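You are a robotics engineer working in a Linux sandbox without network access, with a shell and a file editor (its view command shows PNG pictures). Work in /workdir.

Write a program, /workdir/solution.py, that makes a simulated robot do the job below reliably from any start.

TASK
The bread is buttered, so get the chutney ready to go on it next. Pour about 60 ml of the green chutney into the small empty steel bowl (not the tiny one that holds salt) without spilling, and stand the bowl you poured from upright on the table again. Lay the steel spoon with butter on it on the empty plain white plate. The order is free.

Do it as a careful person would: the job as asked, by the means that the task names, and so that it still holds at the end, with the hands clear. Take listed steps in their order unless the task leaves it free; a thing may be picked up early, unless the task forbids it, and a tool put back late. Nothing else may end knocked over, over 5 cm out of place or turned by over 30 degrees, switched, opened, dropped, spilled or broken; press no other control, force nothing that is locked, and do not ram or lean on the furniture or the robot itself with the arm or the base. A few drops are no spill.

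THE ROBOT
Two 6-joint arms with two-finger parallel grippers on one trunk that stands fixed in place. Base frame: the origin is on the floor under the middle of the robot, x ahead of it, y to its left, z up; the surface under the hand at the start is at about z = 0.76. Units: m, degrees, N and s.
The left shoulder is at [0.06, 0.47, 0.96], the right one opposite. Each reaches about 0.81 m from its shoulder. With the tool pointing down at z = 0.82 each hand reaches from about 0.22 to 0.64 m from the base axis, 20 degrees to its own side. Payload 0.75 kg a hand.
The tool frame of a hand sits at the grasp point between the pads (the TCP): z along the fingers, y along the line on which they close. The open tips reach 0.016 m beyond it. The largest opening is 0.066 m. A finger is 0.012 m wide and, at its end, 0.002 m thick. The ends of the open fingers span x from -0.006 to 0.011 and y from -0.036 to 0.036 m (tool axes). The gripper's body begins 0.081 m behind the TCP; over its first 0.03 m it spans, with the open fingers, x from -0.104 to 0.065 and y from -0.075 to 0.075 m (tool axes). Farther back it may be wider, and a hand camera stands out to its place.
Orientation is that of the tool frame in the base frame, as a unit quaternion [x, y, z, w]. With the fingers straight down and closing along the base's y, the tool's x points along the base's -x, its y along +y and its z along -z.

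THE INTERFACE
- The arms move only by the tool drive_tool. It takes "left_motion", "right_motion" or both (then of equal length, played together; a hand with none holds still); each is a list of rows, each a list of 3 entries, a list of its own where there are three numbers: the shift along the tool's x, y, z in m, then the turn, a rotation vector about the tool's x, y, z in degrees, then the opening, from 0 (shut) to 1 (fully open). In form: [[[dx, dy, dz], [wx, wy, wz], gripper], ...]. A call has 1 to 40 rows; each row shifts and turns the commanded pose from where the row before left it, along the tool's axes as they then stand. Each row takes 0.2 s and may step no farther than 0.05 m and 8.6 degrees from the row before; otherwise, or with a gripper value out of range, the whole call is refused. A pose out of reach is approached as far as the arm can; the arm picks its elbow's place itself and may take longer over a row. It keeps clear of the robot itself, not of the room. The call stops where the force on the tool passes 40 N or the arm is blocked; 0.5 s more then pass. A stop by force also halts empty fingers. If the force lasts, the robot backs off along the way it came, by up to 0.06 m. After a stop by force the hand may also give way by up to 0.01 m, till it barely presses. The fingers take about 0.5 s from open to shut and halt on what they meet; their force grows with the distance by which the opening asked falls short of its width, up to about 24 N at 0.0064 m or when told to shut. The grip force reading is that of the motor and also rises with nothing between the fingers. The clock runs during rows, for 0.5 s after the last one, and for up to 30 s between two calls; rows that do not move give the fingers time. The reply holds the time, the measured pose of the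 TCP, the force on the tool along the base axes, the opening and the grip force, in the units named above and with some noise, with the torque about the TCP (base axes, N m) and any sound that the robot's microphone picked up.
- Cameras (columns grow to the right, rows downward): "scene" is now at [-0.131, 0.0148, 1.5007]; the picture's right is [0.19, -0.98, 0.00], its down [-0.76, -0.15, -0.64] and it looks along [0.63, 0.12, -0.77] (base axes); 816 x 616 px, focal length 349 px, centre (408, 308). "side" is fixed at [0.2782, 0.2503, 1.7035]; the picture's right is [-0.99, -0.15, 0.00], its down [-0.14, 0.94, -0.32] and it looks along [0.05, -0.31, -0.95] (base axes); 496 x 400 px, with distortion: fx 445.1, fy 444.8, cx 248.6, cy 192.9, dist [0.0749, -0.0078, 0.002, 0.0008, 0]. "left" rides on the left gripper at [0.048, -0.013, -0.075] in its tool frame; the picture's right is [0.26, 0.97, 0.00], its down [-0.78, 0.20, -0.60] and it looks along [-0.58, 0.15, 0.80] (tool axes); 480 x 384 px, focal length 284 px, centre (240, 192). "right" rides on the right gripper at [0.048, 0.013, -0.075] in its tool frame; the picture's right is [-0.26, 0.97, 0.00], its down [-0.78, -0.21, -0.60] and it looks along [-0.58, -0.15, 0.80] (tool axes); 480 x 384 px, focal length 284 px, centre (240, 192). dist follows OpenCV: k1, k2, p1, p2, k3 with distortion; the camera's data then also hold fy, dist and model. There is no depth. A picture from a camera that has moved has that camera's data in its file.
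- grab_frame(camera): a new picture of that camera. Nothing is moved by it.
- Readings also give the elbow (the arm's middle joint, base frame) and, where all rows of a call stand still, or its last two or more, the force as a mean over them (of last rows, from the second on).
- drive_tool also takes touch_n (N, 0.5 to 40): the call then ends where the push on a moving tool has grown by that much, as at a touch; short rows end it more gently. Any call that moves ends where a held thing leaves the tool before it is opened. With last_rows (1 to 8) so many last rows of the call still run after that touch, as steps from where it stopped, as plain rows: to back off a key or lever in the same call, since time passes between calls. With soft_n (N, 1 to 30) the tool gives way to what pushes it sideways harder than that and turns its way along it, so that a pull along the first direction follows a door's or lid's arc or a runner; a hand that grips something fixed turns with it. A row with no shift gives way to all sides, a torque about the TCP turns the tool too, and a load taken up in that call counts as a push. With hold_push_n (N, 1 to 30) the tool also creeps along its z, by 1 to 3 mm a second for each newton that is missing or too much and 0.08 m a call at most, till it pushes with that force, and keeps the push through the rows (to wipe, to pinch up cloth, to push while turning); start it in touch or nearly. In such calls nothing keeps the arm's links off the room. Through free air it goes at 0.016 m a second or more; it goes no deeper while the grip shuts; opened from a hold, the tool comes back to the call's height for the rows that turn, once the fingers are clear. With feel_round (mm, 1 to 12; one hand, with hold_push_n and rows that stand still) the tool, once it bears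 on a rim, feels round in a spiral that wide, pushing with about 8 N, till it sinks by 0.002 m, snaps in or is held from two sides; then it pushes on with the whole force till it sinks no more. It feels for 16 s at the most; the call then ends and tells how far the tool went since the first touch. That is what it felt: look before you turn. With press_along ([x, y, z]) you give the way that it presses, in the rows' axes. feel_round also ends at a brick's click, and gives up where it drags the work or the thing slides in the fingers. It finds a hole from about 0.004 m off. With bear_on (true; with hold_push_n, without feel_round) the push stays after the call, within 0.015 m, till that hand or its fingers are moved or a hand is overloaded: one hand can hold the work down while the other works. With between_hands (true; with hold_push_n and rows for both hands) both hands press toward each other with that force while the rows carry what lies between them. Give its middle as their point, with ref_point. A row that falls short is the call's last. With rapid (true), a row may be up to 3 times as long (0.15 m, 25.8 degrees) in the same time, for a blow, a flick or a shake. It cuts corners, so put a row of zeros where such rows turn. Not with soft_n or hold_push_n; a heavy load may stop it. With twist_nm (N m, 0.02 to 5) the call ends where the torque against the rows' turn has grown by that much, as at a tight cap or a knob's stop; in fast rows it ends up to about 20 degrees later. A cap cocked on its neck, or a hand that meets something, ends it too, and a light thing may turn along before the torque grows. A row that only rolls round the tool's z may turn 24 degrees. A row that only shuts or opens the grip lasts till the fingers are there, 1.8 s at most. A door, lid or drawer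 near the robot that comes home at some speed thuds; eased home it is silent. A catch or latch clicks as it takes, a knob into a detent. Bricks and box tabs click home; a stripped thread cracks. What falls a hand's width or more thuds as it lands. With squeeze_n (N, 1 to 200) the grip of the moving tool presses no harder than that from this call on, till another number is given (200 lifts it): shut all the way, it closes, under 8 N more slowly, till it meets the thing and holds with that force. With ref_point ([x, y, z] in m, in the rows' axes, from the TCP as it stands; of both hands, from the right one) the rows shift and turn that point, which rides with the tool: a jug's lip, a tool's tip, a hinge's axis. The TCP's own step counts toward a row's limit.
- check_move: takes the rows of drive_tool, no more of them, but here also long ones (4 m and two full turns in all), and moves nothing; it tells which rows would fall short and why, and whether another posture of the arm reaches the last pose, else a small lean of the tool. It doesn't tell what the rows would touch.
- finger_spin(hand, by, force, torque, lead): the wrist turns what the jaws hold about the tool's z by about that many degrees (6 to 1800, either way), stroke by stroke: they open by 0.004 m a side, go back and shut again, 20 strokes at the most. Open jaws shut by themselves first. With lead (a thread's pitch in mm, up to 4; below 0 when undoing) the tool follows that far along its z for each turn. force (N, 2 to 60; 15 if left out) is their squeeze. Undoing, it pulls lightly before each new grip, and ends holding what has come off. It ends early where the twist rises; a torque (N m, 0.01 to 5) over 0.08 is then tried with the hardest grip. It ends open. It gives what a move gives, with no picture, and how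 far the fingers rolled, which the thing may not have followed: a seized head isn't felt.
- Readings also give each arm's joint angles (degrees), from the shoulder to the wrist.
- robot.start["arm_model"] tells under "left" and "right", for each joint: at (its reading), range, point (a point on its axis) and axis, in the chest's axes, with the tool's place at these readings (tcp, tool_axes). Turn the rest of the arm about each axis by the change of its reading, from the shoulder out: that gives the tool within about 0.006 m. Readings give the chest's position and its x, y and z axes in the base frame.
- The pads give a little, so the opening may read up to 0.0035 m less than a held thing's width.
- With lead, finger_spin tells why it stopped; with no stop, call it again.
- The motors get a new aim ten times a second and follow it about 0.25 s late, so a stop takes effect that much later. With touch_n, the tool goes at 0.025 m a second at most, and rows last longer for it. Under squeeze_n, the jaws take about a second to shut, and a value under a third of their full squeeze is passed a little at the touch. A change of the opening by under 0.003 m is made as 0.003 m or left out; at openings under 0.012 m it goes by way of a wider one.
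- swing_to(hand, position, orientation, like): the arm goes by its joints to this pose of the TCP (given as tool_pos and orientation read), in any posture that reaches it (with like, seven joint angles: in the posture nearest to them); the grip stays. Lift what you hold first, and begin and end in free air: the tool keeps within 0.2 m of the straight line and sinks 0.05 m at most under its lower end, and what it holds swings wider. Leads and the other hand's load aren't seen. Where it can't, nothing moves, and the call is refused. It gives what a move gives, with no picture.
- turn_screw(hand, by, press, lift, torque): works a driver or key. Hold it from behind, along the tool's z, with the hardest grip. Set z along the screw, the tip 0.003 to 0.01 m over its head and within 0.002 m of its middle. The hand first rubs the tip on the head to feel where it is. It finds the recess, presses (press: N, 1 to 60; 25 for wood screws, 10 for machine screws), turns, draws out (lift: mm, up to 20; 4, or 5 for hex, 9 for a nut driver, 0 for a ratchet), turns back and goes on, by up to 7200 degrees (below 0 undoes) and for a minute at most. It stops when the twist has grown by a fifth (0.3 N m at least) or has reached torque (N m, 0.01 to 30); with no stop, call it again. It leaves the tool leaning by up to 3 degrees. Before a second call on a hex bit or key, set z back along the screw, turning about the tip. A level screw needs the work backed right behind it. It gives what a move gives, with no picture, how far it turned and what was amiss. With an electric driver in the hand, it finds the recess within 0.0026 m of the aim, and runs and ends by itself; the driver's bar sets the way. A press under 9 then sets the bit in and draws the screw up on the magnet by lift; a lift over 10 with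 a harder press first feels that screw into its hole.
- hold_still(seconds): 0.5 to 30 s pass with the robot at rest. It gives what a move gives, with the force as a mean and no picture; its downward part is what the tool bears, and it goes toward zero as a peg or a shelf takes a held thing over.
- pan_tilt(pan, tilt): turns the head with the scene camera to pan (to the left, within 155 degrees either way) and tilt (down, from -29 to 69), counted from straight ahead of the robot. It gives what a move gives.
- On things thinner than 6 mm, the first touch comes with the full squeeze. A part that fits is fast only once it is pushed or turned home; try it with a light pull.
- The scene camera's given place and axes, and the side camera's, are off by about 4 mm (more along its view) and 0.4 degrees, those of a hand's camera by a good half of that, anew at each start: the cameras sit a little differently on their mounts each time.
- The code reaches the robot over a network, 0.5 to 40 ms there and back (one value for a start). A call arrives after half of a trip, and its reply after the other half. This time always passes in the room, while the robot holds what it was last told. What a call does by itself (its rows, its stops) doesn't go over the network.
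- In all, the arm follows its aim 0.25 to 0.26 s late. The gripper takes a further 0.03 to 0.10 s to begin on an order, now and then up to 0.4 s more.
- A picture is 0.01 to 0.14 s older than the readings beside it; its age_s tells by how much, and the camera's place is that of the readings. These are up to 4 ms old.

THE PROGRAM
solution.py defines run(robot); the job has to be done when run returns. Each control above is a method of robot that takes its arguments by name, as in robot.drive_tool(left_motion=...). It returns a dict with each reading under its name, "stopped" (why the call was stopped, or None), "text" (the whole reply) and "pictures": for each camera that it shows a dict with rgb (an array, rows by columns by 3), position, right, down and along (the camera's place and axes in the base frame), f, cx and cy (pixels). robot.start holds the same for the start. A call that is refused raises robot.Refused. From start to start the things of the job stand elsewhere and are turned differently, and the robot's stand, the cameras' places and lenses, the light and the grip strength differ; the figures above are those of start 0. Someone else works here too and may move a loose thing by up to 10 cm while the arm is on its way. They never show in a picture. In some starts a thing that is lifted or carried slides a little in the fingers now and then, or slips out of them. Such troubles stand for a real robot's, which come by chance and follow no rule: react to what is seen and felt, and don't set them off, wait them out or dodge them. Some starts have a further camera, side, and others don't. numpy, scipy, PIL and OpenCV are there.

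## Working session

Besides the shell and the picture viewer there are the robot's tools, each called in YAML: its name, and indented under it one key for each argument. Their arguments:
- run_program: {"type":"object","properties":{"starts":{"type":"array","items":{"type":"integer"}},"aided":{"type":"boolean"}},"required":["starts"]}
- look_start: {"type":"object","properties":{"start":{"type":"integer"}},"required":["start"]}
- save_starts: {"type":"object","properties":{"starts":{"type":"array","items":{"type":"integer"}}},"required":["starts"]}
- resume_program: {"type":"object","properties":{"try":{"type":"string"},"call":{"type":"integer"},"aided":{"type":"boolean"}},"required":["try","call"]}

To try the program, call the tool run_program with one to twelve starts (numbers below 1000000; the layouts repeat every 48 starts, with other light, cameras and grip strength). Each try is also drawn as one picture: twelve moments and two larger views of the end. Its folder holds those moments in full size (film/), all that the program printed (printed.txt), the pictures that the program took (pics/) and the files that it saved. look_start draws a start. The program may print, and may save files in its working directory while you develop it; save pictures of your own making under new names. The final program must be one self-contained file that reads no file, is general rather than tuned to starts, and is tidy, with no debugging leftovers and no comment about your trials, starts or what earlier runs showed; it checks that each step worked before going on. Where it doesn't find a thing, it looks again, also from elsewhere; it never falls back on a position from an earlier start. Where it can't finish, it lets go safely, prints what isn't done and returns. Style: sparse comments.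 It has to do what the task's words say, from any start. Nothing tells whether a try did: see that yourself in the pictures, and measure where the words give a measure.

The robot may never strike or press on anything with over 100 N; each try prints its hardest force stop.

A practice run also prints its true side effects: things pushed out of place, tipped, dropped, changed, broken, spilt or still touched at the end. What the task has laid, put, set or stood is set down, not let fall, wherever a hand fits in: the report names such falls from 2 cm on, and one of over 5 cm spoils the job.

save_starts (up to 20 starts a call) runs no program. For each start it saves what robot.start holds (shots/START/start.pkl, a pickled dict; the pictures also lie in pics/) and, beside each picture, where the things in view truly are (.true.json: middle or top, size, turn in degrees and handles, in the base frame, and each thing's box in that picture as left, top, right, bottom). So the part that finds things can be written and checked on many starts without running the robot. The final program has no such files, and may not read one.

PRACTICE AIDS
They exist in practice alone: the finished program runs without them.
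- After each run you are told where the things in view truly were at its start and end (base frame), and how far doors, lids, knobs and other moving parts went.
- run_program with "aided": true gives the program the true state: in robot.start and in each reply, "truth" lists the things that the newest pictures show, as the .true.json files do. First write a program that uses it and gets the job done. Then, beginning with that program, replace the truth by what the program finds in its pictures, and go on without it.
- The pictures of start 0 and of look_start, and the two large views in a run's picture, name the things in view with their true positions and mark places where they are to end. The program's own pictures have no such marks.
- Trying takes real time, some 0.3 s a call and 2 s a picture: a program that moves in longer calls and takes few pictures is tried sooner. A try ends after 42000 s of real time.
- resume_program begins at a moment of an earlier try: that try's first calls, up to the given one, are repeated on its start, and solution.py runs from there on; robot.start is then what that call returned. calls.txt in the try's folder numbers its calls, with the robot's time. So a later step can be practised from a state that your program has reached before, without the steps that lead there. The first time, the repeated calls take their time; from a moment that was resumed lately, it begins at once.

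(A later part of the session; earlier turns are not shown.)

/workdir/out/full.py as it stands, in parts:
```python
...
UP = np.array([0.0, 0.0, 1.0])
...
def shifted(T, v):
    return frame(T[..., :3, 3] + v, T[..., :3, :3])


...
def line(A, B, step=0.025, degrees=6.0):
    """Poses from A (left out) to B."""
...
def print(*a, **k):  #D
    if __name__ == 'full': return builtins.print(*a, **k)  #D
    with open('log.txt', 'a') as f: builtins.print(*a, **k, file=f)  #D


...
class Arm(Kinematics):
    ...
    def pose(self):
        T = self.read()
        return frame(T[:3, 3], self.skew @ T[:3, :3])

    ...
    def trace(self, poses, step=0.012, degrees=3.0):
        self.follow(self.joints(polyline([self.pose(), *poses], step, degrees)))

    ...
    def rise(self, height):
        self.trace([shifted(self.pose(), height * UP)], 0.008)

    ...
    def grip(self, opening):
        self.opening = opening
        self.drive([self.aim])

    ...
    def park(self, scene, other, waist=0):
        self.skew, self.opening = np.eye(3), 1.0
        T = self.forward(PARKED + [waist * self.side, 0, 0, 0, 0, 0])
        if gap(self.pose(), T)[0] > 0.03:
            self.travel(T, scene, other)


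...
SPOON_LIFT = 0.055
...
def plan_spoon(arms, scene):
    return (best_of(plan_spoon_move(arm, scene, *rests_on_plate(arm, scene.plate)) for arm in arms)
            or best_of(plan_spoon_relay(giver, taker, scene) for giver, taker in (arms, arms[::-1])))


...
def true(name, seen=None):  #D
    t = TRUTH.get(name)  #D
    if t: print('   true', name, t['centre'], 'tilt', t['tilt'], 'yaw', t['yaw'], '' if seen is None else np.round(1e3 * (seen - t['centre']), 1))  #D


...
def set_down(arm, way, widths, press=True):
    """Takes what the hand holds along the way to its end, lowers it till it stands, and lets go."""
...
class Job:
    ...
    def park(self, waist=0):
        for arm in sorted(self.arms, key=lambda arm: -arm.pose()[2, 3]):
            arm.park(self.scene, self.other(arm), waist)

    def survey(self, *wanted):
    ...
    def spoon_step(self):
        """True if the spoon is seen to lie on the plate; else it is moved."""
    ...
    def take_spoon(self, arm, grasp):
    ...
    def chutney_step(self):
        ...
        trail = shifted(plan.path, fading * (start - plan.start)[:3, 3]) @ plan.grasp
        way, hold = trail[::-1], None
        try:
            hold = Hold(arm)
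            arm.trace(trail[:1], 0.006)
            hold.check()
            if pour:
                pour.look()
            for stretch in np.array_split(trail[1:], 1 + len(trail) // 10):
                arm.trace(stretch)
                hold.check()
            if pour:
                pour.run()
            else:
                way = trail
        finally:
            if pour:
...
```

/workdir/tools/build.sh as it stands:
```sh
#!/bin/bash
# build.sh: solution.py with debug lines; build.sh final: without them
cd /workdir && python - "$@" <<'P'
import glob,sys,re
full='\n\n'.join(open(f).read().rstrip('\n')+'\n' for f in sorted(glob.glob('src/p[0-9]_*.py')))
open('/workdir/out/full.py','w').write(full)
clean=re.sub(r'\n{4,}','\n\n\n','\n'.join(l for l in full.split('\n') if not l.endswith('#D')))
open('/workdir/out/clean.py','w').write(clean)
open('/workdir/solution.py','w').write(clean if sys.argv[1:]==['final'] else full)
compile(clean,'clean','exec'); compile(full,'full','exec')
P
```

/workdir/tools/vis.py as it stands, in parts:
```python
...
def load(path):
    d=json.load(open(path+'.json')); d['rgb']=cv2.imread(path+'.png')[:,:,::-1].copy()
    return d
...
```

run_program:
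  starts: [16,3,7,13,15,17,19,20]
  aided: true

```text
start 16: the program ran to its end; ended at 240 s after 144 calls; force stops 0; side effects: none; picture: runs/029_start16/film.png
truly, at the start (base frame, m): steel bowl of green chutney middle [0.549, -0.244, 0.782], turned 87.0 degrees; small steel dip bowl middle [0.582, 0.004, 0.778], turned 141.0 degrees; plank table top [0.52, -0.1, 0.76], turned -90.0 degrees; steel butter spoon middle [0.353, -0.231, 0.766], turned 77.0 degrees; side plate middle [0.41, 0.165, 0.77], turned -90.0 degrees; butter-smeared bread slice middle [0.362, -0.033, 0.786]; bread slice middle [0.348, -0.038, 0.773]; speckled side plate middle [0.346, -0.04, 0.769], turned -90.0 degrees; tomato slice middle [0.408, 0.343, 0.774], turned -15.0 degrees; tomato slice middle [0.345, 0.36, 0.767], turned 33.0 degrees; tomato slice middle [0.414, 0.352, 0.767], turned -7.0 degrees; tomato ketchup bottle flip lid middle [0.725, -0.35, 0.96], turned to -0.0 degrees (shut 0.0, open 150.0); tiny steel salt bowl middle [0.702, -0.255, 0.774], turned -90.0 degrees; steel plate of salad slices middle [0.39, 0.405, 0.769], turned -90.0 degrees; tomato slice middle [0.375, 0.413, 0.768], turned 171.0 degrees; tomato ketchup bottle middle [0.725, -0.35, 0.858], turned -98.0 degrees
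truly, at the end (base frame, m): steel bowl of green chutney middle [0.551, -0.242, 0.782], turned 82.0 degrees; small steel dip bowl middle [0.582, 0.004, 0.778], turned 141.0 degrees; plank table top [0.52, -0.1, 0.76], turned -90.0 degrees; steel butter spoon middle [0.408, 0.152, 0.778], turned 60.0 degrees; side plate middle [0.41, 0.165, 0.77], turned -90.0 degrees; cucumber slice middle [0.366, 0.467, 0.767], turned 151.0 degrees; tomato slice middle [0.375, 0.413, 0.768], turned 171.0 degrees; cucumber slice middle [0.408, 0.454, 0.771], turned 170.0 degrees; cucumber slice middle [0.414, 0.463, 0.766], turned -95.0 degrees; tomato slice middle [0.345, 0.36, 0.767], turned 33.0 degrees; steel plate of salad slices middle [0.39, 0.405, 0.769], turned -90.0 degrees; tomato slice middle [0.408, 0.343, 0.774], turned -15.0 degrees; cucumber slice middle [0.449, 0.429, 0.766], turned 156.0 degrees; onion slice middle [0.333, 0.635, 0.766], turned 160.0 degrees; tomato slice middle [0.414, 0.352, 0.767], turned -7.0 degrees; boiled potato slice middle [0.416, 0.598, 0.768], turned 171.0 degrees
truly, parts that move: tomato ketchup bottle flip lid turns from 0 (shut) to 150 (open) degrees: -0 at the start, -0 to -0 on the way, -0 at the end; lunch box lid turns from 0 (shut) to 105 (open) degrees: -0 at the start, -0 to -0 on the way, -0 at the end; dial turns from 0 (shut) to 355 (open) degrees: 0 at the start, 0 to 0 on the way, 0 at the end

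start 3: the program ran to its end; ended at 206 s after 125 calls; force stops 0; side effects: none; picture: runs/029_start3/film.png
truly, at the start (base frame, m): steel bowl of green chutney middle [0.494, -0.26, 0.782], turned -176.0 degrees; small steel dip bowl middle [0.489, -0.023, 0.778], turned 98.0 degrees; plank table top [0.47, -0.05, 0.76], turned -90.0 degrees; steel butter spoon middle [0.303, -0.181, 0.766], turned 77.0 degrees; side plate middle [0.36, 0.215, 0.77], turned -90.0 degrees; butter-smeared bread slice middle [0.312, 0.017, 0.786]; bread slice middle [0.298, 0.012, 0.773]; speckled side plate middle [0.296, 0.009, 0.769], turned -90.0 degrees; tomato ketchup bottle flip lid middle [0.675, -0.3, 0.96], turned to -0.0 degrees (shut 0.0, open 150.0); lunch box lid middle [0.53, -0.473, 0.827], turned to -0.0 degrees (shut 0.0, open 105.0); tomato ketchup bottle middle [0.675, -0.3, 0.858], turned -98.0 degrees; lunch box middle [0.53, -0.47, 0.782], turned -2.0 degrees; tiny steel salt bowl middle [0.652, -0.205, 0.774], turned -90.0 degrees; tomato slice middle [0.358, 0.393, 0.774], turned -15.0 degrees; dial middle [0.69, -0.43, 0.808], turned to 0.0 degrees (shut 0.0, open 355.0); tomato slice middle [0.364, 0.402, 0.767], turned -7.0 degrees
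truly, at the end (base frame, m): steel bowl of green chutney middle [0.496, -0.256, 0.782], turned -171.0 degrees; small steel dip bowl middle [0.489, -0.023, 0.778], turned 98.0 degrees; plank table top [0.47, -0.05, 0.76], turned -90.0 degrees; steel butter spoon middle [0.345, 0.176, 0.777], turned 71.0 degrees; side plate middle [0.36, 0.215, 0.77], turned -90.0 degrees; tomato slice middle [0.325, 0.463, 0.768], turned 171.0 degrees; cucumber slice middle [0.358, 0.504, 0.771], turned 170.0 degrees; cucumber slice middle [0.316, 0.516, 0.767], turned 151.0 degrees; tomato slice middle [0.295, 0.41, 0.767], turned 33.0 degrees; steel plate of salad slices middle [0.34, 0.455, 0.769], turned -90.0 degrees; tomato slice middle [0.358, 0.393, 0.774], turned -15.0 degrees; cucumber slice middle [0.364, 0.513, 0.766], turned -95.0 degrees; tomato slice middle [0.364, 0.402, 0.767], turned -7.0 degrees; cucumber slice middle [0.399, 0.478, 0.766], turned 156.0 degrees; lunch box lid middle [0.53, -0.473, 0.827], turned to -0.0 degrees (shut 0.0, open 105.0); boiled potato slice middle [0.366, 0.648, 0.768], turned 171.0 degrees
truly, parts that move: tomato ketchup bottle flip lid turns from 0 (shut) to 150 (open) degrees: -0 at the start, -0 to -0 on the way, -0 at the end; lunch box lid turns from 0 (shut) to 105 (open) degrees: -0 at the start, -0 to -0 on the way, -0 at the end; dial turns from 0 (shut) to 355 (open) degrees: 0 at the start, 0 to 0 on the way, 0 at the end; sandwich press lid turns from 0 (shut) to 100 (open) degrees: -0 at the start, -0 to -0 on the way, -0 at the end

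start 7: the program ran to its end; ended at 176 s after 102 calls; force stops 0; side effects: none; picture: runs/029_start7/film.png
truly, at the start (base frame, m): steel bowl of green chutney middle [0.472, -0.294, 0.782], turned -70.0 degrees; small steel dip bowl middle [0.565, -0.132, 0.778], turned 75.0 degrees; plank table top [0.47, -0.1, 0.76], turned -90.0 degrees; steel butter spoon middle [0.303, -0.231, 0.766], turned 77.0 degrees; side plate middle [0.36, 0.165, 0.77], turned -90.0 degrees; butter-smeared bread slice middle [0.312, -0.033, 0.786]; bread slice middle [0.298, -0.038, 0.773]; speckled side plate middle [0.296, -0.041, 0.769], turned -90.0 degrees; tomato ketchup bottle flip lid middle [0.675, -0.35, 0.96], turned to -0.0 degrees (shut 0.0, open 150.0); tomato slice middle [0.358, 0.343, 0.774], turned -15.0 degrees; lunch box lid middle [0.53, -0.523, 0.827], turned to -0.0 degrees (shut 0.0, open 105.0); tomato ketchup bottle middle [0.675, -0.35, 0.858], turned -98.0 degrees; tomato slice middle [0.364, 0.352, 0.767], turned -7.0 degrees; tomato slice middle [0.295, 0.36, 0.767], turned 33.0 degrees; tiny steel salt bowl middle [0.652, -0.255, 0.774], turned -90.0 degrees; block of soft butter middle [0.635, 0.261, 0.777]
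truly, at the end (base frame, m): steel bowl of green chutney middle [0.469, -0.287, 0.782], turned -65.0 degrees; small steel dip bowl middle [0.565, -0.132, 0.778], turned 75.0 degrees; plank table top [0.47, -0.1, 0.76], turned -90.0 degrees; steel butter spoon middle [0.36, 0.152, 0.778], turned 69.0 degrees; side plate middle [0.36, 0.165, 0.77], turned -90.0 degrees; cucumber slice middle [0.316, 0.466, 0.767], turned 151.0 degrees; cucumber slice middle [0.358, 0.454, 0.771], turned 170.0 degrees; tomato slice middle [0.325, 0.413, 0.768], turned 171.0 degrees; cucumber slice middle [0.364, 0.463, 0.766], turned -95.0 degrees; steel plate of salad slices middle [0.34, 0.405, 0.769], turned -90.0 degrees; cucumber slice middle [0.399, 0.428, 0.766], turned 156.0 degrees; tomato slice middle [0.295, 0.36, 0.767], turned 33.0 degrees; tomato slice middle [0.358, 0.343, 0.774], turned -15.0 degrees; boiled potato slice middle [0.366, 0.598, 0.768], turned 171.0 degrees; tomato slice middle [0.364, 0.352, 0.767], turned -7.0 degrees; onion slice middle [0.283, 0.635, 0.766], turned 160.0 degrees
truly, parts that move: tomato ketchup bottle flip lid turns from 0 (shut) to 150 (open) degrees: -0 at the start, -0 to -0 on the way, -0 at the end; lunch box lid turns from 0 (shut) to 105 (open) degrees: -0 at the start, -0 to -0 on the way, -0 at the end; sandwich press lid turns from 0 (shut) to 100 (open) degrees: -0 at the start, -0 to -0 on the way, -0 at the end; dial turns from 0 (shut) to 355 (open) degrees: 0 at the start, 0 to 0 on the way, 0 at the end

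start 13: the program ran to its end; ended at 250 s after 150 calls; force stops 0; side effects: none; picture: runs/029_start13/film.png
truly, at the start (base frame, m): steel bowl of green chutney middle [0.47, -0.264, 0.782], turned -104.0 degrees; small steel dip bowl middle [0.523, -0.023, 0.778], turned -172.0 degrees; plank table top [0.47, -0.1, 0.76], turned -90.0 degrees; steel butter spoon middle [0.303, -0.231, 0.766], turned 77.0 degrees; side plate middle [0.36, 0.165, 0.77], turned -90.0 degrees; butter-smeared bread slice middle [0.312, -0.033, 0.786]; bread slice middle [0.298, -0.038, 0.773]; speckled side plate middle [0.296, -0.041, 0.769], turned -90.0 degrees; tomato slice middle [0.358, 0.343, 0.774], turned -15.0 degrees; tomato slice middle [0.364, 0.352, 0.767], turned -7.0 degrees; tomato slice middle [0.295, 0.36, 0.767], turned 33.0 degrees; tomato ketchup bottle flip lid middle [0.675, -0.35, 0.96], turned to -0.0 degrees (shut 0.0, open 150.0); steel plate of salad slices middle [0.34, 0.405, 0.769], turned -90.0 degrees; tomato slice middle [0.325, 0.413, 0.768], turned 171.0 degrees; block of soft butter middle [0.635, 0.261, 0.777]; steel butter dish middle [0.635, 0.26, 0.767], turned -90.0 degrees
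truly, at the end (base frame, m): steel bowl of green chutney middle [0.483, -0.237, 0.782], turned -119.0 degrees; small steel dip bowl middle [0.523, -0.023, 0.778], turned -172.0 degrees; plank table top [0.47, -0.1, 0.76], turned -90.0 degrees; steel butter spoon middle [0.346, 0.168, 0.779], turned 63.0 degrees; side plate middle [0.36, 0.165, 0.77], turned -90.0 degrees; cucumber slice middle [0.316, 0.466, 0.767], turned 151.0 degrees; cucumber slice middle [0.358, 0.454, 0.771], turned 170.0 degrees; tomato slice middle [0.325, 0.413, 0.768], turned 171.0 degrees; cucumber slice middle [0.364, 0.463, 0.766], turned -95.0 degrees; steel plate of salad slices middle [0.34, 0.405, 0.769], turned -90.0 degrees; tomato slice middle [0.295, 0.36, 0.767], turned 33.0 degrees; cucumber slice middle [0.399, 0.428, 0.766], turned 156.0 degrees; tomato slice middle [0.358, 0.343, 0.774], turned -15.0 degrees; boiled potato slice middle [0.366, 0.598, 0.768], turned 171.0 degrees; tomato slice middle [0.364, 0.352, 0.767], turned -7.0 degrees; lunch box lid middle [0.53, -0.523, 0.827], turned to -0.0 degrees (shut 0.0, open 105.0)
truly, parts that move: tomato ketchup bottle flip lid turns from 0 (shut) to 150 (open) degrees: -0 at the start, -0 to -0 on the way, -0 at the end; lunch box lid turns from 0 (shut) to 105 (open) degrees: -0 at the start, -0 to -0 on the way, -0 at the end; sandwich press lid turns from 0 (shut) to 100 (open) degrees: -0 at the start, -0 to -0 on the way, -0 at the end; dial turns from 0 (shut) to 355 (open) degrees: 0 at the start, 0 to 0 on the way, 0 at the end

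start 15: the program ran to its end; ended at 222 s after 140 calls; force stops 0; side effects: none; picture: runs/029_start15/film.png
truly, at the start (base frame, m): steel bowl of green chutney middle [0.536, -0.146, 0.782], turned 99.0 degrees; small steel dip bowl middle [0.535, -0.003, 0.778], turned 98.0 degrees; plank table top [0.47, -0.05, 0.76], turned -90.0 degrees; steel butter spoon middle [0.303, -0.181, 0.766], turned 77.0 degrees; side plate middle [0.36, 0.215, 0.77], turned -90.0 degrees; butter-smeared bread slice middle [0.312, 0.017, 0.786]; bread slice middle [0.298, 0.012, 0.773]; speckled side plate middle [0.296, 0.009, 0.769], turned -90.0 degrees; tomato ketchup bottle flip lid middle [0.675, -0.3, 0.96], turned to -0.0 degrees (shut 0.0, open 150.0); lunch box lid middle [0.53, -0.473, 0.827], turned to -0.0 degrees (shut 0.0, open 105.0); tomato ketchup bottle middle [0.675, -0.3, 0.858], turned -98.0 degrees; tiny steel salt bowl middle [0.652, -0.205, 0.774], turned -90.0 degrees; lunch box middle [0.53, -0.47, 0.782], turned -2.0 degrees; tomato slice middle [0.358, 0.393, 0.774], turned -15.0 degrees
truly, at the end (base frame, m): steel bowl of green chutney middle [0.549, -0.143, 0.782], turned 99.0 degrees; small steel dip bowl middle [0.535, -0.003, 0.778], turned 98.0 degrees; plank table top [0.47, -0.05, 0.76], turned -90.0 degrees; steel butter spoon middle [0.34, 0.184, 0.776], turned 71.0 degrees; side plate middle [0.36, 0.214, 0.77], turned -90.0 degrees; tomato slice middle [0.325, 0.463, 0.768], turned 171.0 degrees; cucumber slice middle [0.316, 0.516, 0.767], turned 151.0 degrees; cucumber slice middle [0.358, 0.504, 0.771], turned 170.0 degrees; steel plate of salad slices middle [0.34, 0.455, 0.769], turned -90.0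 degrees; tomato slice middle [0.295, 0.41, 0.767], turned 33.0 degrees; cucumber slice middle [0.364, 0.513, 0.766], turned -95.0 degrees; tomato slice middle [0.358, 0.393, 0.774], turned -15.0 degrees; tomato slice middle [0.364, 0.402, 0.767], turned -7.0 degrees; cucumber slice middle [0.399, 0.478, 0.766], turned 156.0 degrees; lunch box lid middle [0.53, -0.473, 0.827], turned to -0.0 degrees (shut 0.0, open 105.0); boiled potato slice middle [0.366, 0.648, 0.768], turned 171.0 degrees
truly, parts that move: tomato ketchup bottle flip lid turns from 0 (shut) to 150 (open) degrees: -0 at the start, -0 to -0 on the way, -0 at the end; lunch box lid turns from 0 (shut) to 105 (open) degrees: -0 at the start, -0 to -0 on the way, -0 at the end; sandwich press lid turns from 0 (shut) to 100 (open) degrees: -0 at the start, -0 to -0 on the way, -0 at the end; dial turns from 0 (shut) to 355 (open) degrees: 0 at the start, 0 to 0 on the way, 0 at the end

start 17: the program ran to its end; ended at 218 s after 138 calls; force stops 0; side effects: none; picture: runs/029_start17/film.png
truly, at the start (base frame, m): steel bowl of green chutney middle [0.424, -0.241, 0.782], turned -177.0 degrees; small steel dip bowl middle [0.457, 0.018, 0.778], turned -161.0 degrees; plank table top [0.47, -0.05, 0.76], turned -90.0 degrees; steel butter spoon middle [0.303, -0.181, 0.766], turned 77.0 degrees; side plate middle [0.36, 0.215, 0.77], turned -90.0 degrees; butter-smeared bread slice middle [0.312, 0.017, 0.786]; bread slice middle [0.298, 0.012, 0.773]; speckled side plate middle [0.296, 0.009, 0.769], turned -90.0 degrees; tomato ketchup bottle flip lid middle [0.675, -0.3, 0.96], turned to -0.0 degrees (shut 0.0, open 150.0); tomato slice middle [0.358, 0.393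, 0.774], turned -15.0 degrees; tomato slice middle [0.295, 0.41, 0.767], turned 33.0 degrees; tomato slice middle [0.364, 0.402, 0.767], turned -7.0 degrees
truly, at the end (base frame, m): steel bowl of green chutney middle [0.428, -0.236, 0.782], turned -180.0 degrees; small steel dip bowl middle [0.457, 0.018, 0.778], turned -161.0 degrees; plank table top [0.47, -0.05, 0.76], turned -90.0 degrees; steel butter spoon middle [0.353, 0.185, 0.777], turned 70.0 degrees; side plate middle [0.36, 0.215, 0.77], turned -90.0 degrees; tomato slice middle [0.325, 0.463, 0.768], turned 171.0 degrees; cucumber slice middle [0.358, 0.504, 0.771], turned 170.0 degrees; cucumber slice middle [0.316, 0.516, 0.767], turned 151.0 degrees; tomato slice middle [0.295, 0.41, 0.767], turned 33.0 degrees; steel plate of salad slices middle [0.34, 0.455, 0.769], turned -90.0 degrees; tomato slice middle [0.358, 0.393, 0.774], turned -15.0 degrees; cucumber slice middle [0.364, 0.513, 0.766], turned -95.0 degrees; tomato slice middle [0.364, 0.402, 0.767], turned -7.0 degrees; cucumber slice middle [0.399, 0.478, 0.766], turned 156.0 degrees; lunch box lid middle [0.53, -0.473, 0.827], turned to -0.0 degrees (shut 0.0, open 105.0); boiled potato slice middle [0.366, 0.648, 0.768], turned 171.0 degrees
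truly, parts that move: tomato ketchup bottle flip lid turns from 0 (shut) to 150 (open) degrees: -0 at the start, -0 to -0 on the way, -0 at the end; lunch box lid turns from 0 (shut) to 105 (open) degrees: -0 at the start, -0 to -0 on the way, -0 at the end; sandwich press lid turns from 0 (shut) to 100 (open) degrees: -0 at the start, -0 to -0 on the way, -0 at the end; dial turns from 0 (shut) to 355 (open) degrees: 0 at the start, 0 to 0 on the way, 0 at the end

start 19: the program ran to its end; ended at 224 s after 142 calls; force stops 0; side effects: none; picture: runs/029_start19/film.png
truly, at the start (base frame, m): steel bowl of green chutney middle [0.528, -0.222, 0.782], turned 146.0 degrees; small steel dip bowl middle [0.539, 0.032, 0.778], turned -121.0 degrees; plank table top [0.47, -0.1, 0.76], turned -90.0 degrees; steel butter spoon middle [0.303, -0.231, 0.766], turned 77.0 degrees; side plate middle [0.311, 0.166, 0.77], turned -4.0 degrees; butter-smeared bread slice middle [0.312, -0.033, 0.786]; bread slice middle [0.298, -0.038, 0.773]; speckled side plate middle [0.296, -0.041, 0.769], turned -90.0 degrees; tomato ketchup bottle flip lid middle [0.675, -0.35, 0.96], turned to -0.0 degrees (shut 0.0, open 150.0); tomato ketchup bottle middle [0.675, -0.35, 0.858], turned -98.0 degrees; lunch box lid middle [0.53, -0.523, 0.827], turned to -0.0 degrees (shut 0.0, open 105.0); tomato slice middle [0.358, 0.343, 0.774], turned -15.0 degrees; tomato slice middle [0.295, 0.36, 0.767], turned 33.0 degrees; tomato slice middle [0.364, 0.352, 0.767], turned -7.0 degrees; tiny steel salt bowl middle [0.652, -0.255, 0.774], turned -90.0 degrees
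truly, at the end (base frame, m): steel bowl of green chutney middle [0.532, -0.215, 0.782], turned 138.0 degrees; small steel dip bowl middle [0.539, 0.032, 0.778], turned -121.0 degrees; plank table top [0.47, -0.1, 0.76], turned -90.0 degrees; steel butter spoon middle [0.31, 0.148, 0.777], turned 70.0 degrees; side plate middle [0.311, 0.166, 0.77], turned -4.0 degrees; cucumber slice middle [0.316, 0.466, 0.767], turned 151.0 degrees; cucumber slice middle [0.358, 0.454, 0.771], turned 170.0 degrees; tomato slice middle [0.325, 0.413, 0.768], turned 171.0 degrees; cucumber slice middle [0.364, 0.463, 0.766], turned -95.0 degrees; steel plate of salad slices middle [0.34, 0.405, 0.769], turned -90.0 degrees; cucumber slice middle [0.399, 0.428, 0.766], turned 156.0 degrees; tomato slice middle [0.295, 0.36, 0.767], turned 33.0 degrees; tomato slice middle [0.358, 0.343, 0.774], turned -15.0 degrees; tomato slice middle [0.364, 0.352, 0.767], turned -7.0 degrees; boiled potato slice middle [0.366, 0.598, 0.768], turned 171.0 degrees; lunch box lid middle [0.53, -0.523, 0.827], turned to -0.0 degrees (shut 0.0, open 105.0)
truly, parts that move: tomato ketchup bottle flip lid turns from 0 (shut) to 150 (open) degrees: -0 at the start, -0 to -0 on the way, -0 at the end; lunch box lid turns from 0 (shut) to 105 (open) degrees: -0 at the start, -0 to -0 on the way, -0 at the end; sandwich press lid turns from 0 (shut) to 100 (open) degrees: -0 at the start, -0 to -0 on the way, -0 at the end; dial turns from 0 (shut) to 355 (open) degrees: 0 at the start, 0 to 0 on the way, 0 at the end

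start 20: the program ran to its end; ended at 443 s after 247 calls; force stops 0; side effects: none; picture: runs/029_start20/film.png
truly, at the start (base frame, m): steel bowl of green chutney middle [0.445, -0.274, 0.782], turned 121.0 degrees; small steel dip bowl middle [0.567, 0.074, 0.778], turned -118.0 degrees; plank table top [0.47, -0.05, 0.76], turned -90.0 degrees; steel butter spoon middle [0.303, -0.181, 0.766], turned 77.0 degrees; side plate middle [0.36, 0.215, 0.77], turned -90.0 degrees; butter-smeared bread slice middle [0.312, 0.017, 0.786]; bread slice middle [0.298, 0.012, 0.773]; speckled side plate middle [0.296, 0.01, 0.769], turned -90.0 degrees; tiny steel salt bowl middle [0.652, -0.205, 0.774], turned -90.0 degrees; tomato ketchup bottle middle [0.675, -0.3, 0.858], turned -98.0 degrees; lunch box lid middle [0.53, -0.473, 0.827], turned to -0.0 degrees (shut 0.0, open 105.0); tomato slice middle [0.358, 0.393, 0.774], turned -15.0 degrees
truly, at the end (base frame, m): steel bowl of green chutney middle [0.487, -0.053, 0.782], turned 125.0 degrees; small steel dip bowl middle [0.578, 0.088, 0.778], turned -122.0 degrees; plank table top [0.47, -0.05, 0.76], turned -90.0 degrees; steel butter spoon middle [0.356, 0.192, 0.777], turned 66.0 degrees; side plate middle [0.36, 0.215, 0.77], turned -90.0 degrees; tomato slice middle [0.325, 0.463, 0.768], turned 171.0 degrees; cucumber slice middle [0.358, 0.504, 0.771], turned 170.0 degrees; cucumber slice middle [0.316, 0.517, 0.767], turned 151.0 degrees; tomato slice middle [0.295, 0.41, 0.767], turned 33.0 degrees; steel plate of salad slices middle [0.34, 0.455, 0.769], turned -90.0 degrees; tomato slice middle [0.358, 0.393, 0.774], turned -15.0 degrees; cucumber slice middle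 [0.364, 0.513, 0.766], turned -95.0 degrees; tomato slice middle [0.364, 0.402, 0.767], turned -7.0 degrees; cucumber slice middle [0.399, 0.479, 0.766], turned 156.0 degrees; lunch box lid middle [0.53, -0.473, 0.827], turned to -0.0 degrees (shut 0.0, open 105.0); boiled potato slice middle [0.366, 0.648, 0.768], turned 171.0 degrees
truly, parts that move: lunch box lid turns from 0 (shut) to 105 (open) degrees: -0 at the start, -0 to -0 on the way, -0 at the end; tomato ketchup bottle flip lid turns from 0 (shut) to 150 (open) degrees: -0 at the start, -0 to -0 on the way, -0 at the end; dial turns from 0 (shut) to 355 (open) degrees: 0 at the start, 0 to 0 on the way, 0 at the end; sandwich press lid turns from 0 (shut) to 100 (open) degrees: -0 at the start, -0 to -0 on the way, -0 at the end
```

```bash
cd /workdir; python tools/brief.py 029_start20; for s in 16 3 7 13 15 17 19; do echo "== $s"; python tools/brief.py 029_start$s | grep -v "^LOOK\|^  pour\|^spoon plan\|^=====" ; done
```

```text
===== 029_start20
spoon plan right -4.9 grasp [-0.038 0 0.0081] [0.6428 0 -0.766 ] [-0.766 0 -0.6428] rest [0.3482 0.1828 0.782 ] 70 touch_down -11.6
chutney plan right -9.3 relay [0.48 -0.04 0.826]
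HOLD 0.0042 0.0042 px 0.0 area 35771 tilt 1 | 0.0042 0.0 t2 | 0.0042 0.0 t2 | 0.0042 0.0 t2 touch_down -8.3
chutney plan left -6.2 dir 225 [-2.5 -1.5 -0.5 -1.7 47 104 ]
HOLD 0.0042 0.0042 px 2.8 area 26321 tilt 7
LOOK 0 tilt 0.0 w 0.0042 model
HOLD 0.0042 0.0024 px 131.1 area 26321 tilt 46
the chutney bowl has slid in the fingers
chutney plan left -6.0 dir 210 [-2.4 -1.5 -0.3 -1.7 47 104 ]
HOLD 0.0042 0.0041 px 0.0 area 27933 tilt 3
LOOK 1 tilt 0.0 w 0.0041 model
HOLD 0.0042 0.0041 px 0.0 area 27933 tilt 2 | 0.0041 0.0 t2 | 0.0041 0.0 t3
LOOK 2 tilt 25 true tilt 26 lip [11 -10 56] w 0.0041 held 0.84 off [-0.5 5.6 -2.1] angle 2.3 tilt 25.7
LOOK 3 tilt 33 true tilt 34 lip [6 2 56] w 0.0041 held 0.84 off [0.2 0.3 -0.3] angle 0.4 tilt 33.1
LOOK 4 tilt 45 true tilt 45 lip [9 0 38] w 0.0041 held 0.65 off [2.3 0.2 -0.2] angle 0.6 tilt 43.9
  pour: 48:0#5[6,-1,33]w0.0041 57:1 60:5 63:16 66:25 66:34 67:34 68:35 70:35 72:35 73:41 74:47 74:45 75:45 76:44 78:45 79:45#23[5,-6,23] 80:48 81:54 33:48#26[4,1,52] 75:51#27[6,-5,22] 76:50 78:50 79:60 33:54 73:50 74:50 75:50 76:50 78:60 33:53#37[2,-0,48] 72:51#38[7,-3,23] 73:53 74:51 75:50 76:51 78:50 79:62 33:53#45[2,-1,46] 73:62#46[7,-5,22] 33:62#47[0,1,48]
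Done: about 62 ml poured.
== 16
the right arm was stopped: stopped in row 1 (right hand): the held thing left the tool; the commanded pose is now the measured one
the right arm was stopped: stopped in row 5 (right hand): the held thing left the tool; the commanded pose is now the measured one
chutney plan right -8.4 dir 150 [-5.6 -0.8 -0.5 -1.4 60 96 ]
HOLD 0.0052 0.0052 px 0.0 area 18991 tilt 2
HOLD 0.0052 0.0052 px 0.0 area 18991 tilt 3 | 0.0052 0.0 t3 | 0.0052 0.0 t3
Done: about 56 ml poured.
== 3
chutney plan right -4.7 dir 150 [-2.1 -0.7 -0.5 -1.4 9 104 ]
HOLD 0.0035 0.0035 px 0.0 area 33535 tilt 1
HOLD 0.0035 0.0035 px 0.0 area 33535 tilt 2 | 0.0035 0.0 t3
Done: about 62 ml poured.
== 7
chutney plan right -3.8 dir 135 [-1.2 -0.6 -0.6 -1.4 39 112 ]
HOLD 0.0043 0.0043 px 0.0 area 17818 tilt 1
HOLD 0.0043 0.0043 px 0.0 area 17818 tilt 1 | 0.0043 0.0 t1
Done: about 57 ml poured.
== 13
the right arm was stopped: stopped in row 7 (right hand): the held thing left the tool; the commanded pose is now the measured one
chutney plan right -4.9 dir 150 [-2.2 -0.8 -0.5 -1.4 33 112 ]
HOLD 0.0039 0.0039 px 0.0 area 25179 tilt 4
HOLD 0.0039 0.0042 px 38.9 area 25179 tilt 13
the right arm was stopped: stopped in row 8 (right hand): the held thing left the tool; the commanded pose is now the measured one
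the chutney bowl has slid in the fingers
chutney plan right -4.0 dir 150 [-1.9 -0.7 -0 -1.4 33 112 ]
HOLD 0.0042 0.0042 px 0.0 area 21604 tilt 2
HOLD 0.0042 0.0039 px 1.4 area 21604 tilt 1 | 0.0039 0.0 t2
Done: about 60 ml poured.
== 15
chutney plan right -4.9 dir 150 [-2.6 -0.4 -0.5 -1.4 34 104 ]
HOLD 0.0046 0.0046 px 0.0 area 31802 tilt 1
HOLD 0.0046 0.0046 px 0.0 area 31802 tilt 1 | 0.0046 0.0 t1
Done: about 56 ml poured.
== 17
chutney plan right -4.4 dir 165 [-1.7 -0.8 -0.5 -1.4 9 104 ]
HOLD 0.0042 0.0042 px 0.0 area 36396 tilt 3
HOLD 0.0042 0.0042 px 0.0 area 36396 tilt 3 | 0.0042 0.0 t2 | 0.0042 0.0 t2
Done: about 63 ml poured.
== 19
chutney plan right -7.1 dir 150 [-4.4 -0.8 -0.5 -1.4 59 112 ]
HOLD 0.0051 0.0051 px 0.0 area 23349 tilt 1
HOLD 0.0051 0.0051 px 0.0 area 23349 tilt 1 | 0.0051 0.0 t1 | 0.0051 0.0 t1
Done: about 62 ml poured.
```

```bash
cd /workdir; for s in 16 13; do echo == $s; awk '/chutney plan/{n++} n==0' runs/029_start$s/log.txt | grep -v "^round\|vacated\|spoon score\|resync\|side plate" | sed 's/lead \[[^]]*\]//' | cut -c1-150; done; echo; awk '/chutney plan/{n++} n==1' runs/029_start13/log.txt | grep -v "^round\|vacated\|spoon score\|resync\|side plate" | sed 's/lead \[[^]]*\]//' | cut -c1-150 | tail -16;  echo; awk '/chutney plan/{n++} n==2' runs/029_start20/log.txt | grep -v "^round\|vacated\|spoon score\|resync\|side plate" | sed 's/lead \[[^]]*\]//' | cut -c1-150 | tail -17
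```

```text
== 16
   t 4.8 left 21 miss [0.  0.3 1.2] q [  1. -25. 112.  -1.  90.   1.]  F 13 w 0.066
   t 8.7 right 17 miss [-0.5 -0.5  1.6] q [ -1. -25. 112.   1.  90.  -1.]  F 13 w 0.066
   true steel butter spoon [0.353, -0.231, 0.766] tilt 5 yaw 77.0 [ 5. -1.  3.]
spoon plan right -2.8 grasp [-0.038   0.      0.0081] [ 0.6428  0.     -0.766 ] [-0.766   0.     -0.6428] rest [0.41   0.1556 0.782 ] 60
   t 17.5 right 24 miss [1.7 1.  2.6] q [  16.   11.  138.   79.   35. -128.]  F 7 w 0.043
aside -0.0014 along -0.0257
   t 19.0 right 3 miss [-1.3  0.7 -0.6] q [  17.   16.  138.   86.   33. -138.]  F 6 w 0.043
aside 0.0076 along -0.0335
   t 20.0 right 2 miss [-1.   1.9 -0.3] q [  18.   19.  140.   92.   33. -144.]  F 6 w 0.043
   t 26.7 right 7 miss [-1.   0.6  1.1] q [  18.    9.  140.   78.   34. -127.]  F 10 w 0.0126
   t 31.3 right 9 miss [-1.9  1.  -3.3] q [  15.   -3.  138.   59.   41. -106.]  F 11 w 0.033
the right arm was stopped: stopped in row 1 (right hand): the held thing left the tool; the commanded pose is now the measured one
   t 35.9 right 20 miss [-1.1  1.7 -0.4] q [ -0. -25. 112.   1.  90.  -1.]  F 9 w 0.066
   true steel butter spoon [0.344, -0.255, 0.766] tilt 5 yaw 75.0 [6. 1. 3.]
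spoon plan right -2.5 grasp [-0.038   0.      0.0081] [ 0.6428  0.     -0.766 ] [-0.766   0.     -0.6428] rest [0.41   0.1556 0.782 ] 60
   t 44.6 right 24 miss [-1.  -2.7 -1.7] q [  12.    9.  141.   77.   36. -132.]  F 7 w 0.043
aside 0.0083 along -0.0165
   t 46.0 right 3 miss [-0.2  0.1  0.2] q [  13.   14.  143.   87.   35. -143.]  F 7 w 0.043
aside 0.0006 along -0.0335
   t 47.0 right 2 miss [-0.7  0.  -0.4] q [  13.   17.  143.   92.   35. -148.]  F 12 w 0.043
   t 56.4 right 9 miss [0.7 0.5 0.1] q [  10.   -3.  142.   61.   42. -114.]  F 11 w 0.033
the right arm was stopped: stopped in row 5 (right hand): the held thing left the tool; the commanded pose is now the measured one
   t 61.4 right 22 miss [-2.   0.2 -0.4] q [ -0. -25. 112.   0.  90.  -0.]  F 9 w 0.066
   true steel butter spoon [0.345, -0.261, 0.766] tilt 5 yaw 75.0 [ 5. -1.  3.]
spoon plan right -2.6 grasp [-0.038   0.      0.0081] [ 0.6428  0.     -0.766 ] [-0.766   0.     -0.6428] rest [0.41   0.1556 0.782 ] 60
   t 70.3 right 25 miss [ 2.7  0.7 -0.9] q [  11.    9.  142.   79.   35. -133.]  F 7 w 0.043
aside 0.0031 along -0.0162
   t 71.7 right 3 miss [-0.4 -0.5  0.7] q [  11.   14.  143.   87.   35. -143.]  F 7 w 0.043
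aside 0.0025 along -0.0327
   t 72.7 right 2 miss [ 0.8  0.1 -0. ] q [  12.   17.  144.   93.   35. -149.]  F 7 w 0.043
   t 78.9 right 7 miss [2.  0.4 2. ] q [  12.    7.  143.   77.   35. -130.]  F 11 w 0.0116
   t 83.8 right 22 miss [ 1.5 -3.7 -4.6] q [61. 53. 54. -1. 38.  1.]  F 28 w 0.0116
   true steel butter spoon [0.407, 0.145, 0.824] tilt 5 yaw 61.0 [  3.   10.6 -42. ]
   t 85.2 right 4 miss [-0.8 -2.3 -2. ] q [61. 56. 55. -1. 33.  2.]  F 8 w 0.0116
   t 85.9 right 1 miss [ 0.1 -0.5 -0.9] q [61. 56. 55. -1. 33.  2.]  F 26 w 0.0116
   touch_down -8.2
   t 92.5 right 9 miss [ -1.7  -0.7 -12.2] q [61. 49. 61. -1. 34.  2.]  F 27 w 0.0336
   t 98.9 right 29 miss [0.  2.7 5.9] q [  0. -25. 111.   1.  91.  -0.]  F 14 w 0.066
   true steel butter spoon [0.408, 0.152, 0.778] tilt 0 yaw 60.0 [ -4. -12.   0.]
   true steel bowl of green chutney [0.549, -0.244, 0.782] tilt 0 yaw 87.0 [ 1.  0. 22.]
   true small steel dip bowl [0.582, 0.004, 0.778] tilt 0 yaw 141.0 [ 0. -2. 18.]
== 13
   t 3.8 right 16 miss [-0.7 -0.9  0.8] q [ -1. -26. 112.   1.  89.  -1.]  F 12 w 0.066
   t 8.7 left 22 miss [-0.4  1.1  0.4] q [  1. -25. 112.  -1.  90.   1.]  F 12 w 0.066
   true steel butter spoon [0.303, -0.231, 0.766] tilt 5 yaw 77.0 [1. 3. 3.]
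spoon plan right -2.3 grasp [-0.038   0.      0.0089] [ 0.5    0.    -0.866] [-0.866  0.    -0.5  ] rest [0.3489 0.1467 0.782 ] 60
   t 16.7 right 20 miss [3.5 2.  3.5] q [  27.    2.  144.   62.   26. -104.]  F 6 w 0.0429
aside -0.0047 along -0.0053
   t 18.2 right 3 miss [-0.4 -1.  -0.8] q [  27.    8.  145.   76.   23. -120.]  F 5 w 0.0429
aside -0.0008 along -0.0063
   t 19.2 right 2 miss [-0.6  0.8 -0.1] q [  27.   12.  144.   82.   23. -127.]  F 10 w 0.0429
   t 25.7 right 7 miss [-2.3 -1.6  2.5] q [  26.    1.  144.   58.   27. -101.]  F 11 w 0.0114
   t 31.7 right 9 miss [ 1.2  1.4 -0.6] q [ 45.   0. 125.  27.  31. -47.]  F 11 w 0.033
the right arm was stopped: stopped in row 7 (right hand): the held thing left the tool; the commanded pose is now the measured one
   t 35.8 right 18 miss [-1.8  1.9  1.5] q [ -0. -26. 112.   1.  90.  -0.]  F 8 w 0.066
   true steel butter spoon [0.317, -0.174, 0.778] tilt 12 yaw 82.0 [ 9. -2. -9.]
spoon plan right -1.8 grasp [-0.038   0.      0.0081] [ 0.6428  0.     -0.766 ] [-0.766   0.     -0.6428] rest [0.354  0.1576 0.782 ] 60
   t 44.9 right 24 miss [-3.9  3.6  2. ] q [  31.   10.  140.   90.   27. -128.]  F 5 w 0.0429
aside -0.0028 along 0.0437
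   t 46.3 right 3 miss [-1.2  4.1 -0.9] q [  31.   16.  139.  101.   28. -141.]  F 11 w 0.0429
   t 47.0 right 1 miss [-0.6  0.1 -2.4] q [  30.   16.  139.  100.   28. -140.]  F 15 w 0.0429
aside -0.001 along 0.0291
   t 48.0 right 1 miss [ 0.2 -0.4 -0.5] q [  30.   19.  140.  106.   29. -146.]  F 6 w 0.0429
   t 54.8 right 7 miss [-1.   1.7  1.9] q [  30.    9.  139.   86.   28. -125.]  F 10 w 0.0096
   t 58.7 right 17 miss [ 5.5 -1.6 -5.6] q [66. 48. 64. -7. 33. 10.]  F 22 w 0.0096
   true steel butter spoon [0.354, 0.164, 0.842] tilt 13 yaw 60.0 [  0.   -6.4 -60. ]
   t 60.1 right 4 miss [2.1 0.2 3.4] q [66. 51. 65. -9. 28. 13.]  F 6 w 0.0093
   t 60.9 right 1 miss [ 1.1 -0.1 -1.2] q [66. 51. 66. -8. 28. 12.]  F 8 w 0.0093
   touch_down -16.6
   t 67.9 right 9 miss [ -0.4  -4.1 -15.6] q [67. 44. 72. -9. 28. 13.]  F 22 w 0.0333
   t 73.8 right 27 miss [-0.5  1.8 -2.2] q [ -1. -26. 113.   1.  89.  -0.]  F 12 w 0.066
   true steel butter spoon [0.346, 0.168, 0.779] tilt 1 yaw 63.0 [ -8. -10.  -1.]
   true steel bowl of green chutney [0.47, -0.264, 0.782] tilt 0 yaw -104.0 [-2.  4. 22.]
   true small steel dip bowl [0.523, -0.023, 0.778] tilt 0 yaw -172.0 [-3.  3. 18.]

   t 98.0 right 4 miss [-0.6  0.8  1.2] q [  9.  23. 110.  49.  36. -72.]  F 13 w 0.036
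bowl right 0.0495 [ 0.4727 -0.2658  0.8051] [-0.0014  0.0015  1.    ] 0.41 expected [ 0.4721 -0.2656  0.8045]
   true steel bowl of green chutney [0.47, -0.264, 0.782] tilt 0 yaw -104.0 [ 2.7 -1.8  1.2]
   t 99.9 right 5 miss [ 0.8  1.8 -0.3] q [ 11.  29. 108.  53.  32. -74.]  F 12 w 0.036
   t 102.2 right 4 miss [-3.1  5.5 -7.6] q [ 11.  27. 107.  51.  35. -71.]  F 13 w 0.0039
HOLD 0.0039 0.0039 px 0.0 area 25179 tilt 4
LOOK 0 tilt 0.0 dip 0.8 [-0.3 -1.9 -1.4] w 0.0039 model 
   t 104.4 right 7 miss [-0.5  0.2  0.3] q [ 19.  30. 100.  43.  32. -56.]  F 15 w 0.0042
HOLD 0.0039 0.0042 px 38.9 area 25179 tilt 13
the right arm was stopped: stopped in row 8 (right hand): the held thing left the tool; the commanded pose is now the measured one
   t 110.2 right 9 miss [-2.  -1.   4.7] q [  9.  16. 107.  41.  42. -62.]  F 9 w 0.033
the chutney bowl has slid in the fingers
   t 117.1 left 32 miss [ 2.6 -0.7 -3.2] q [  1. -25. 112.  -2.  89.   2.]  F 12 w 0.066
   t 121.1 right 17 miss [-2.5 -1.3  5.2] q [ -0. -26. 112.   0.  91.   0.]  F 10 w 0.066
   true steel bowl of green chutney [0.479, -0.24, 0.782] tilt 0 yaw -115.0 [-3.  4. 22.]
   true small steel dip bowl [0.523, -0.023, 0.778] tilt 0 yaw -172.0 [-3.  3. 18.]

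   t 119.0 left 2 miss [-0.5 -0.7 -0.8] q [-51.  45.  69.  18.  38. -50.]  F 10 w 0.036
bowl left 0.0495 [ 0.4856 -0.0441  0.8034] [-0.0043 -0.0037  1.    ] 0.5 expected [ 0.4859 -0.0445  0.8028]
   true steel bowl of green chutney [0.484, -0.045, 0.782] tilt 0 yaw 121.0 [ 1.5  0.8 -0.4]
   t 120.8 left 5 miss [ 1.7 -0.2 -0.2] q [-50.  52.  62.  18.  38. -49.]  F 21 w 0.036
   t 123.2 left 4 miss [-1.   0.9 -3.7] q [-50.  50.  63.  16.  40. -48.]  F 17 w 0.0042
HOLD 0.0042 0.0042 px 2.8 area 26321 tilt 7
LOOK 0 tilt 0.0 dip 0.81 [ 0.2 -0.6  0.4] w 0.0042 model 
   t 126.0 left 10 miss [-0.9 -1.7 -3.1] q [-43.  39.  75.  12.  37. -38.]  F 24 w 0.0024
HOLD 0.0042 0.0024 px 131.1 area 26321 tilt 46
   t 128.9 left 12 miss [ 0.7 -0.1  3.2] q [-50.  50.  63.  18.  38. -48.]  F 12 w 0.0037
   t 129.7 left 1 miss [ 0.9 -0.4  3.3] q [-50.  50.  63.  18.  39. -49.]  F 21 w 0.0037
   t 133.7 left 9 miss [-0.5  0.5  1.8] q [-51.  41.  66.  17.  44. -48.]  F 9 w 0.0328
the chutney bowl has slid in the fingers
   t 140.9 right 33 miss [-4.2  1.3 -0.8] q [ -0. -25. 112.   0.  91.  -1.]  F 12 w 0.066
   t 146.6 left 26 miss [-0.4  1.2 -0.5] q [  1. -26. 113.  -1.  89.   1.]  F 12 w 0.0658
   true steel bowl of green chutney [0.485, -0.049, 0.782] tilt 0 yaw 124.0 [-3. -1. 22.]
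   true small steel dip bowl [0.578, 0.088, 0.778] tilt 0 yaw -122.0 [-2. -4. 18.]
```

```bash
cd /workdir; sed -i 's|1 + len(trail) // 10|1 + len(trail) // 6|' src/p5_job.py; bash tools/build.sh; cat > src/e_drop.py <<'E'

def run(robot):
    job = Job(robot)
    f = 0.25 + 0.5 * ((robot.start["right_tool_pos"][0] * 1e4) % 10) / 9
    scene = job.survey("spoon", "plate")
    plan = plan_spoon(job.arms, scene)
    arm = plan.arm
    job.take_spoon(arm, plan.grasp)
    arm.rise(SPOON_LIFT)
    way = line(arm.pose(), shifted(plan.rest @ plan.grasp, SPOON_LIFT * UP), 0.01)
    arm.trace([way[int(f * len(way))]], 0.02, 5)
    arm.grip(0.3)
    set_down(arm, way, (1, 2))
    print("DROPPED at", round(f, 2))
    done = False
    for _ in range(3):
        try:
            if job.spoon_step():
                done = True
                break
        except Setback as setback:
            print(setback)
            job.setbacks += 1
            if "not found" in str(setback):
                break
    true('steel butter spoon')
    job.park()
    builtins.print("f", round(f, 2), "done", done)
E
(cat out/full.py; cat src/e_drop.py) > solution.py; python - <<'P'
import pickle
for s in range(36):
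    r=pickle.load(open(f'/workdir/shots/{s}/start.pkl','rb'))
    print(s, round(0.25+0.5*((r["right_tool_pos"][0]*1e4)%10)/9,2), end='; ')
P
```

```text
0 0.31; 1 0.42; 2 0.58; 3 0.58; 4 0.53; 5 0.75; 6 0.69; 7 0.42; 8 0.36; 9 0.53; 10 0.36; 11 0.42; 12 0.36; 13 0.31; 14 0.36; 15 0.64; 16 0.25; 17 0.53; 18 0.31; 19 0.64; 20 0.75; 21 0.42; 22 0.69; 23 0.64; 24 0.64; 25 0.64; 26 0.64; 27 0.75; 28 0.25; 29 0.31; 30 0.64; 31 0.53; 32 0.31; 33 0.47; 34 0.36; 35 0.64; 
```

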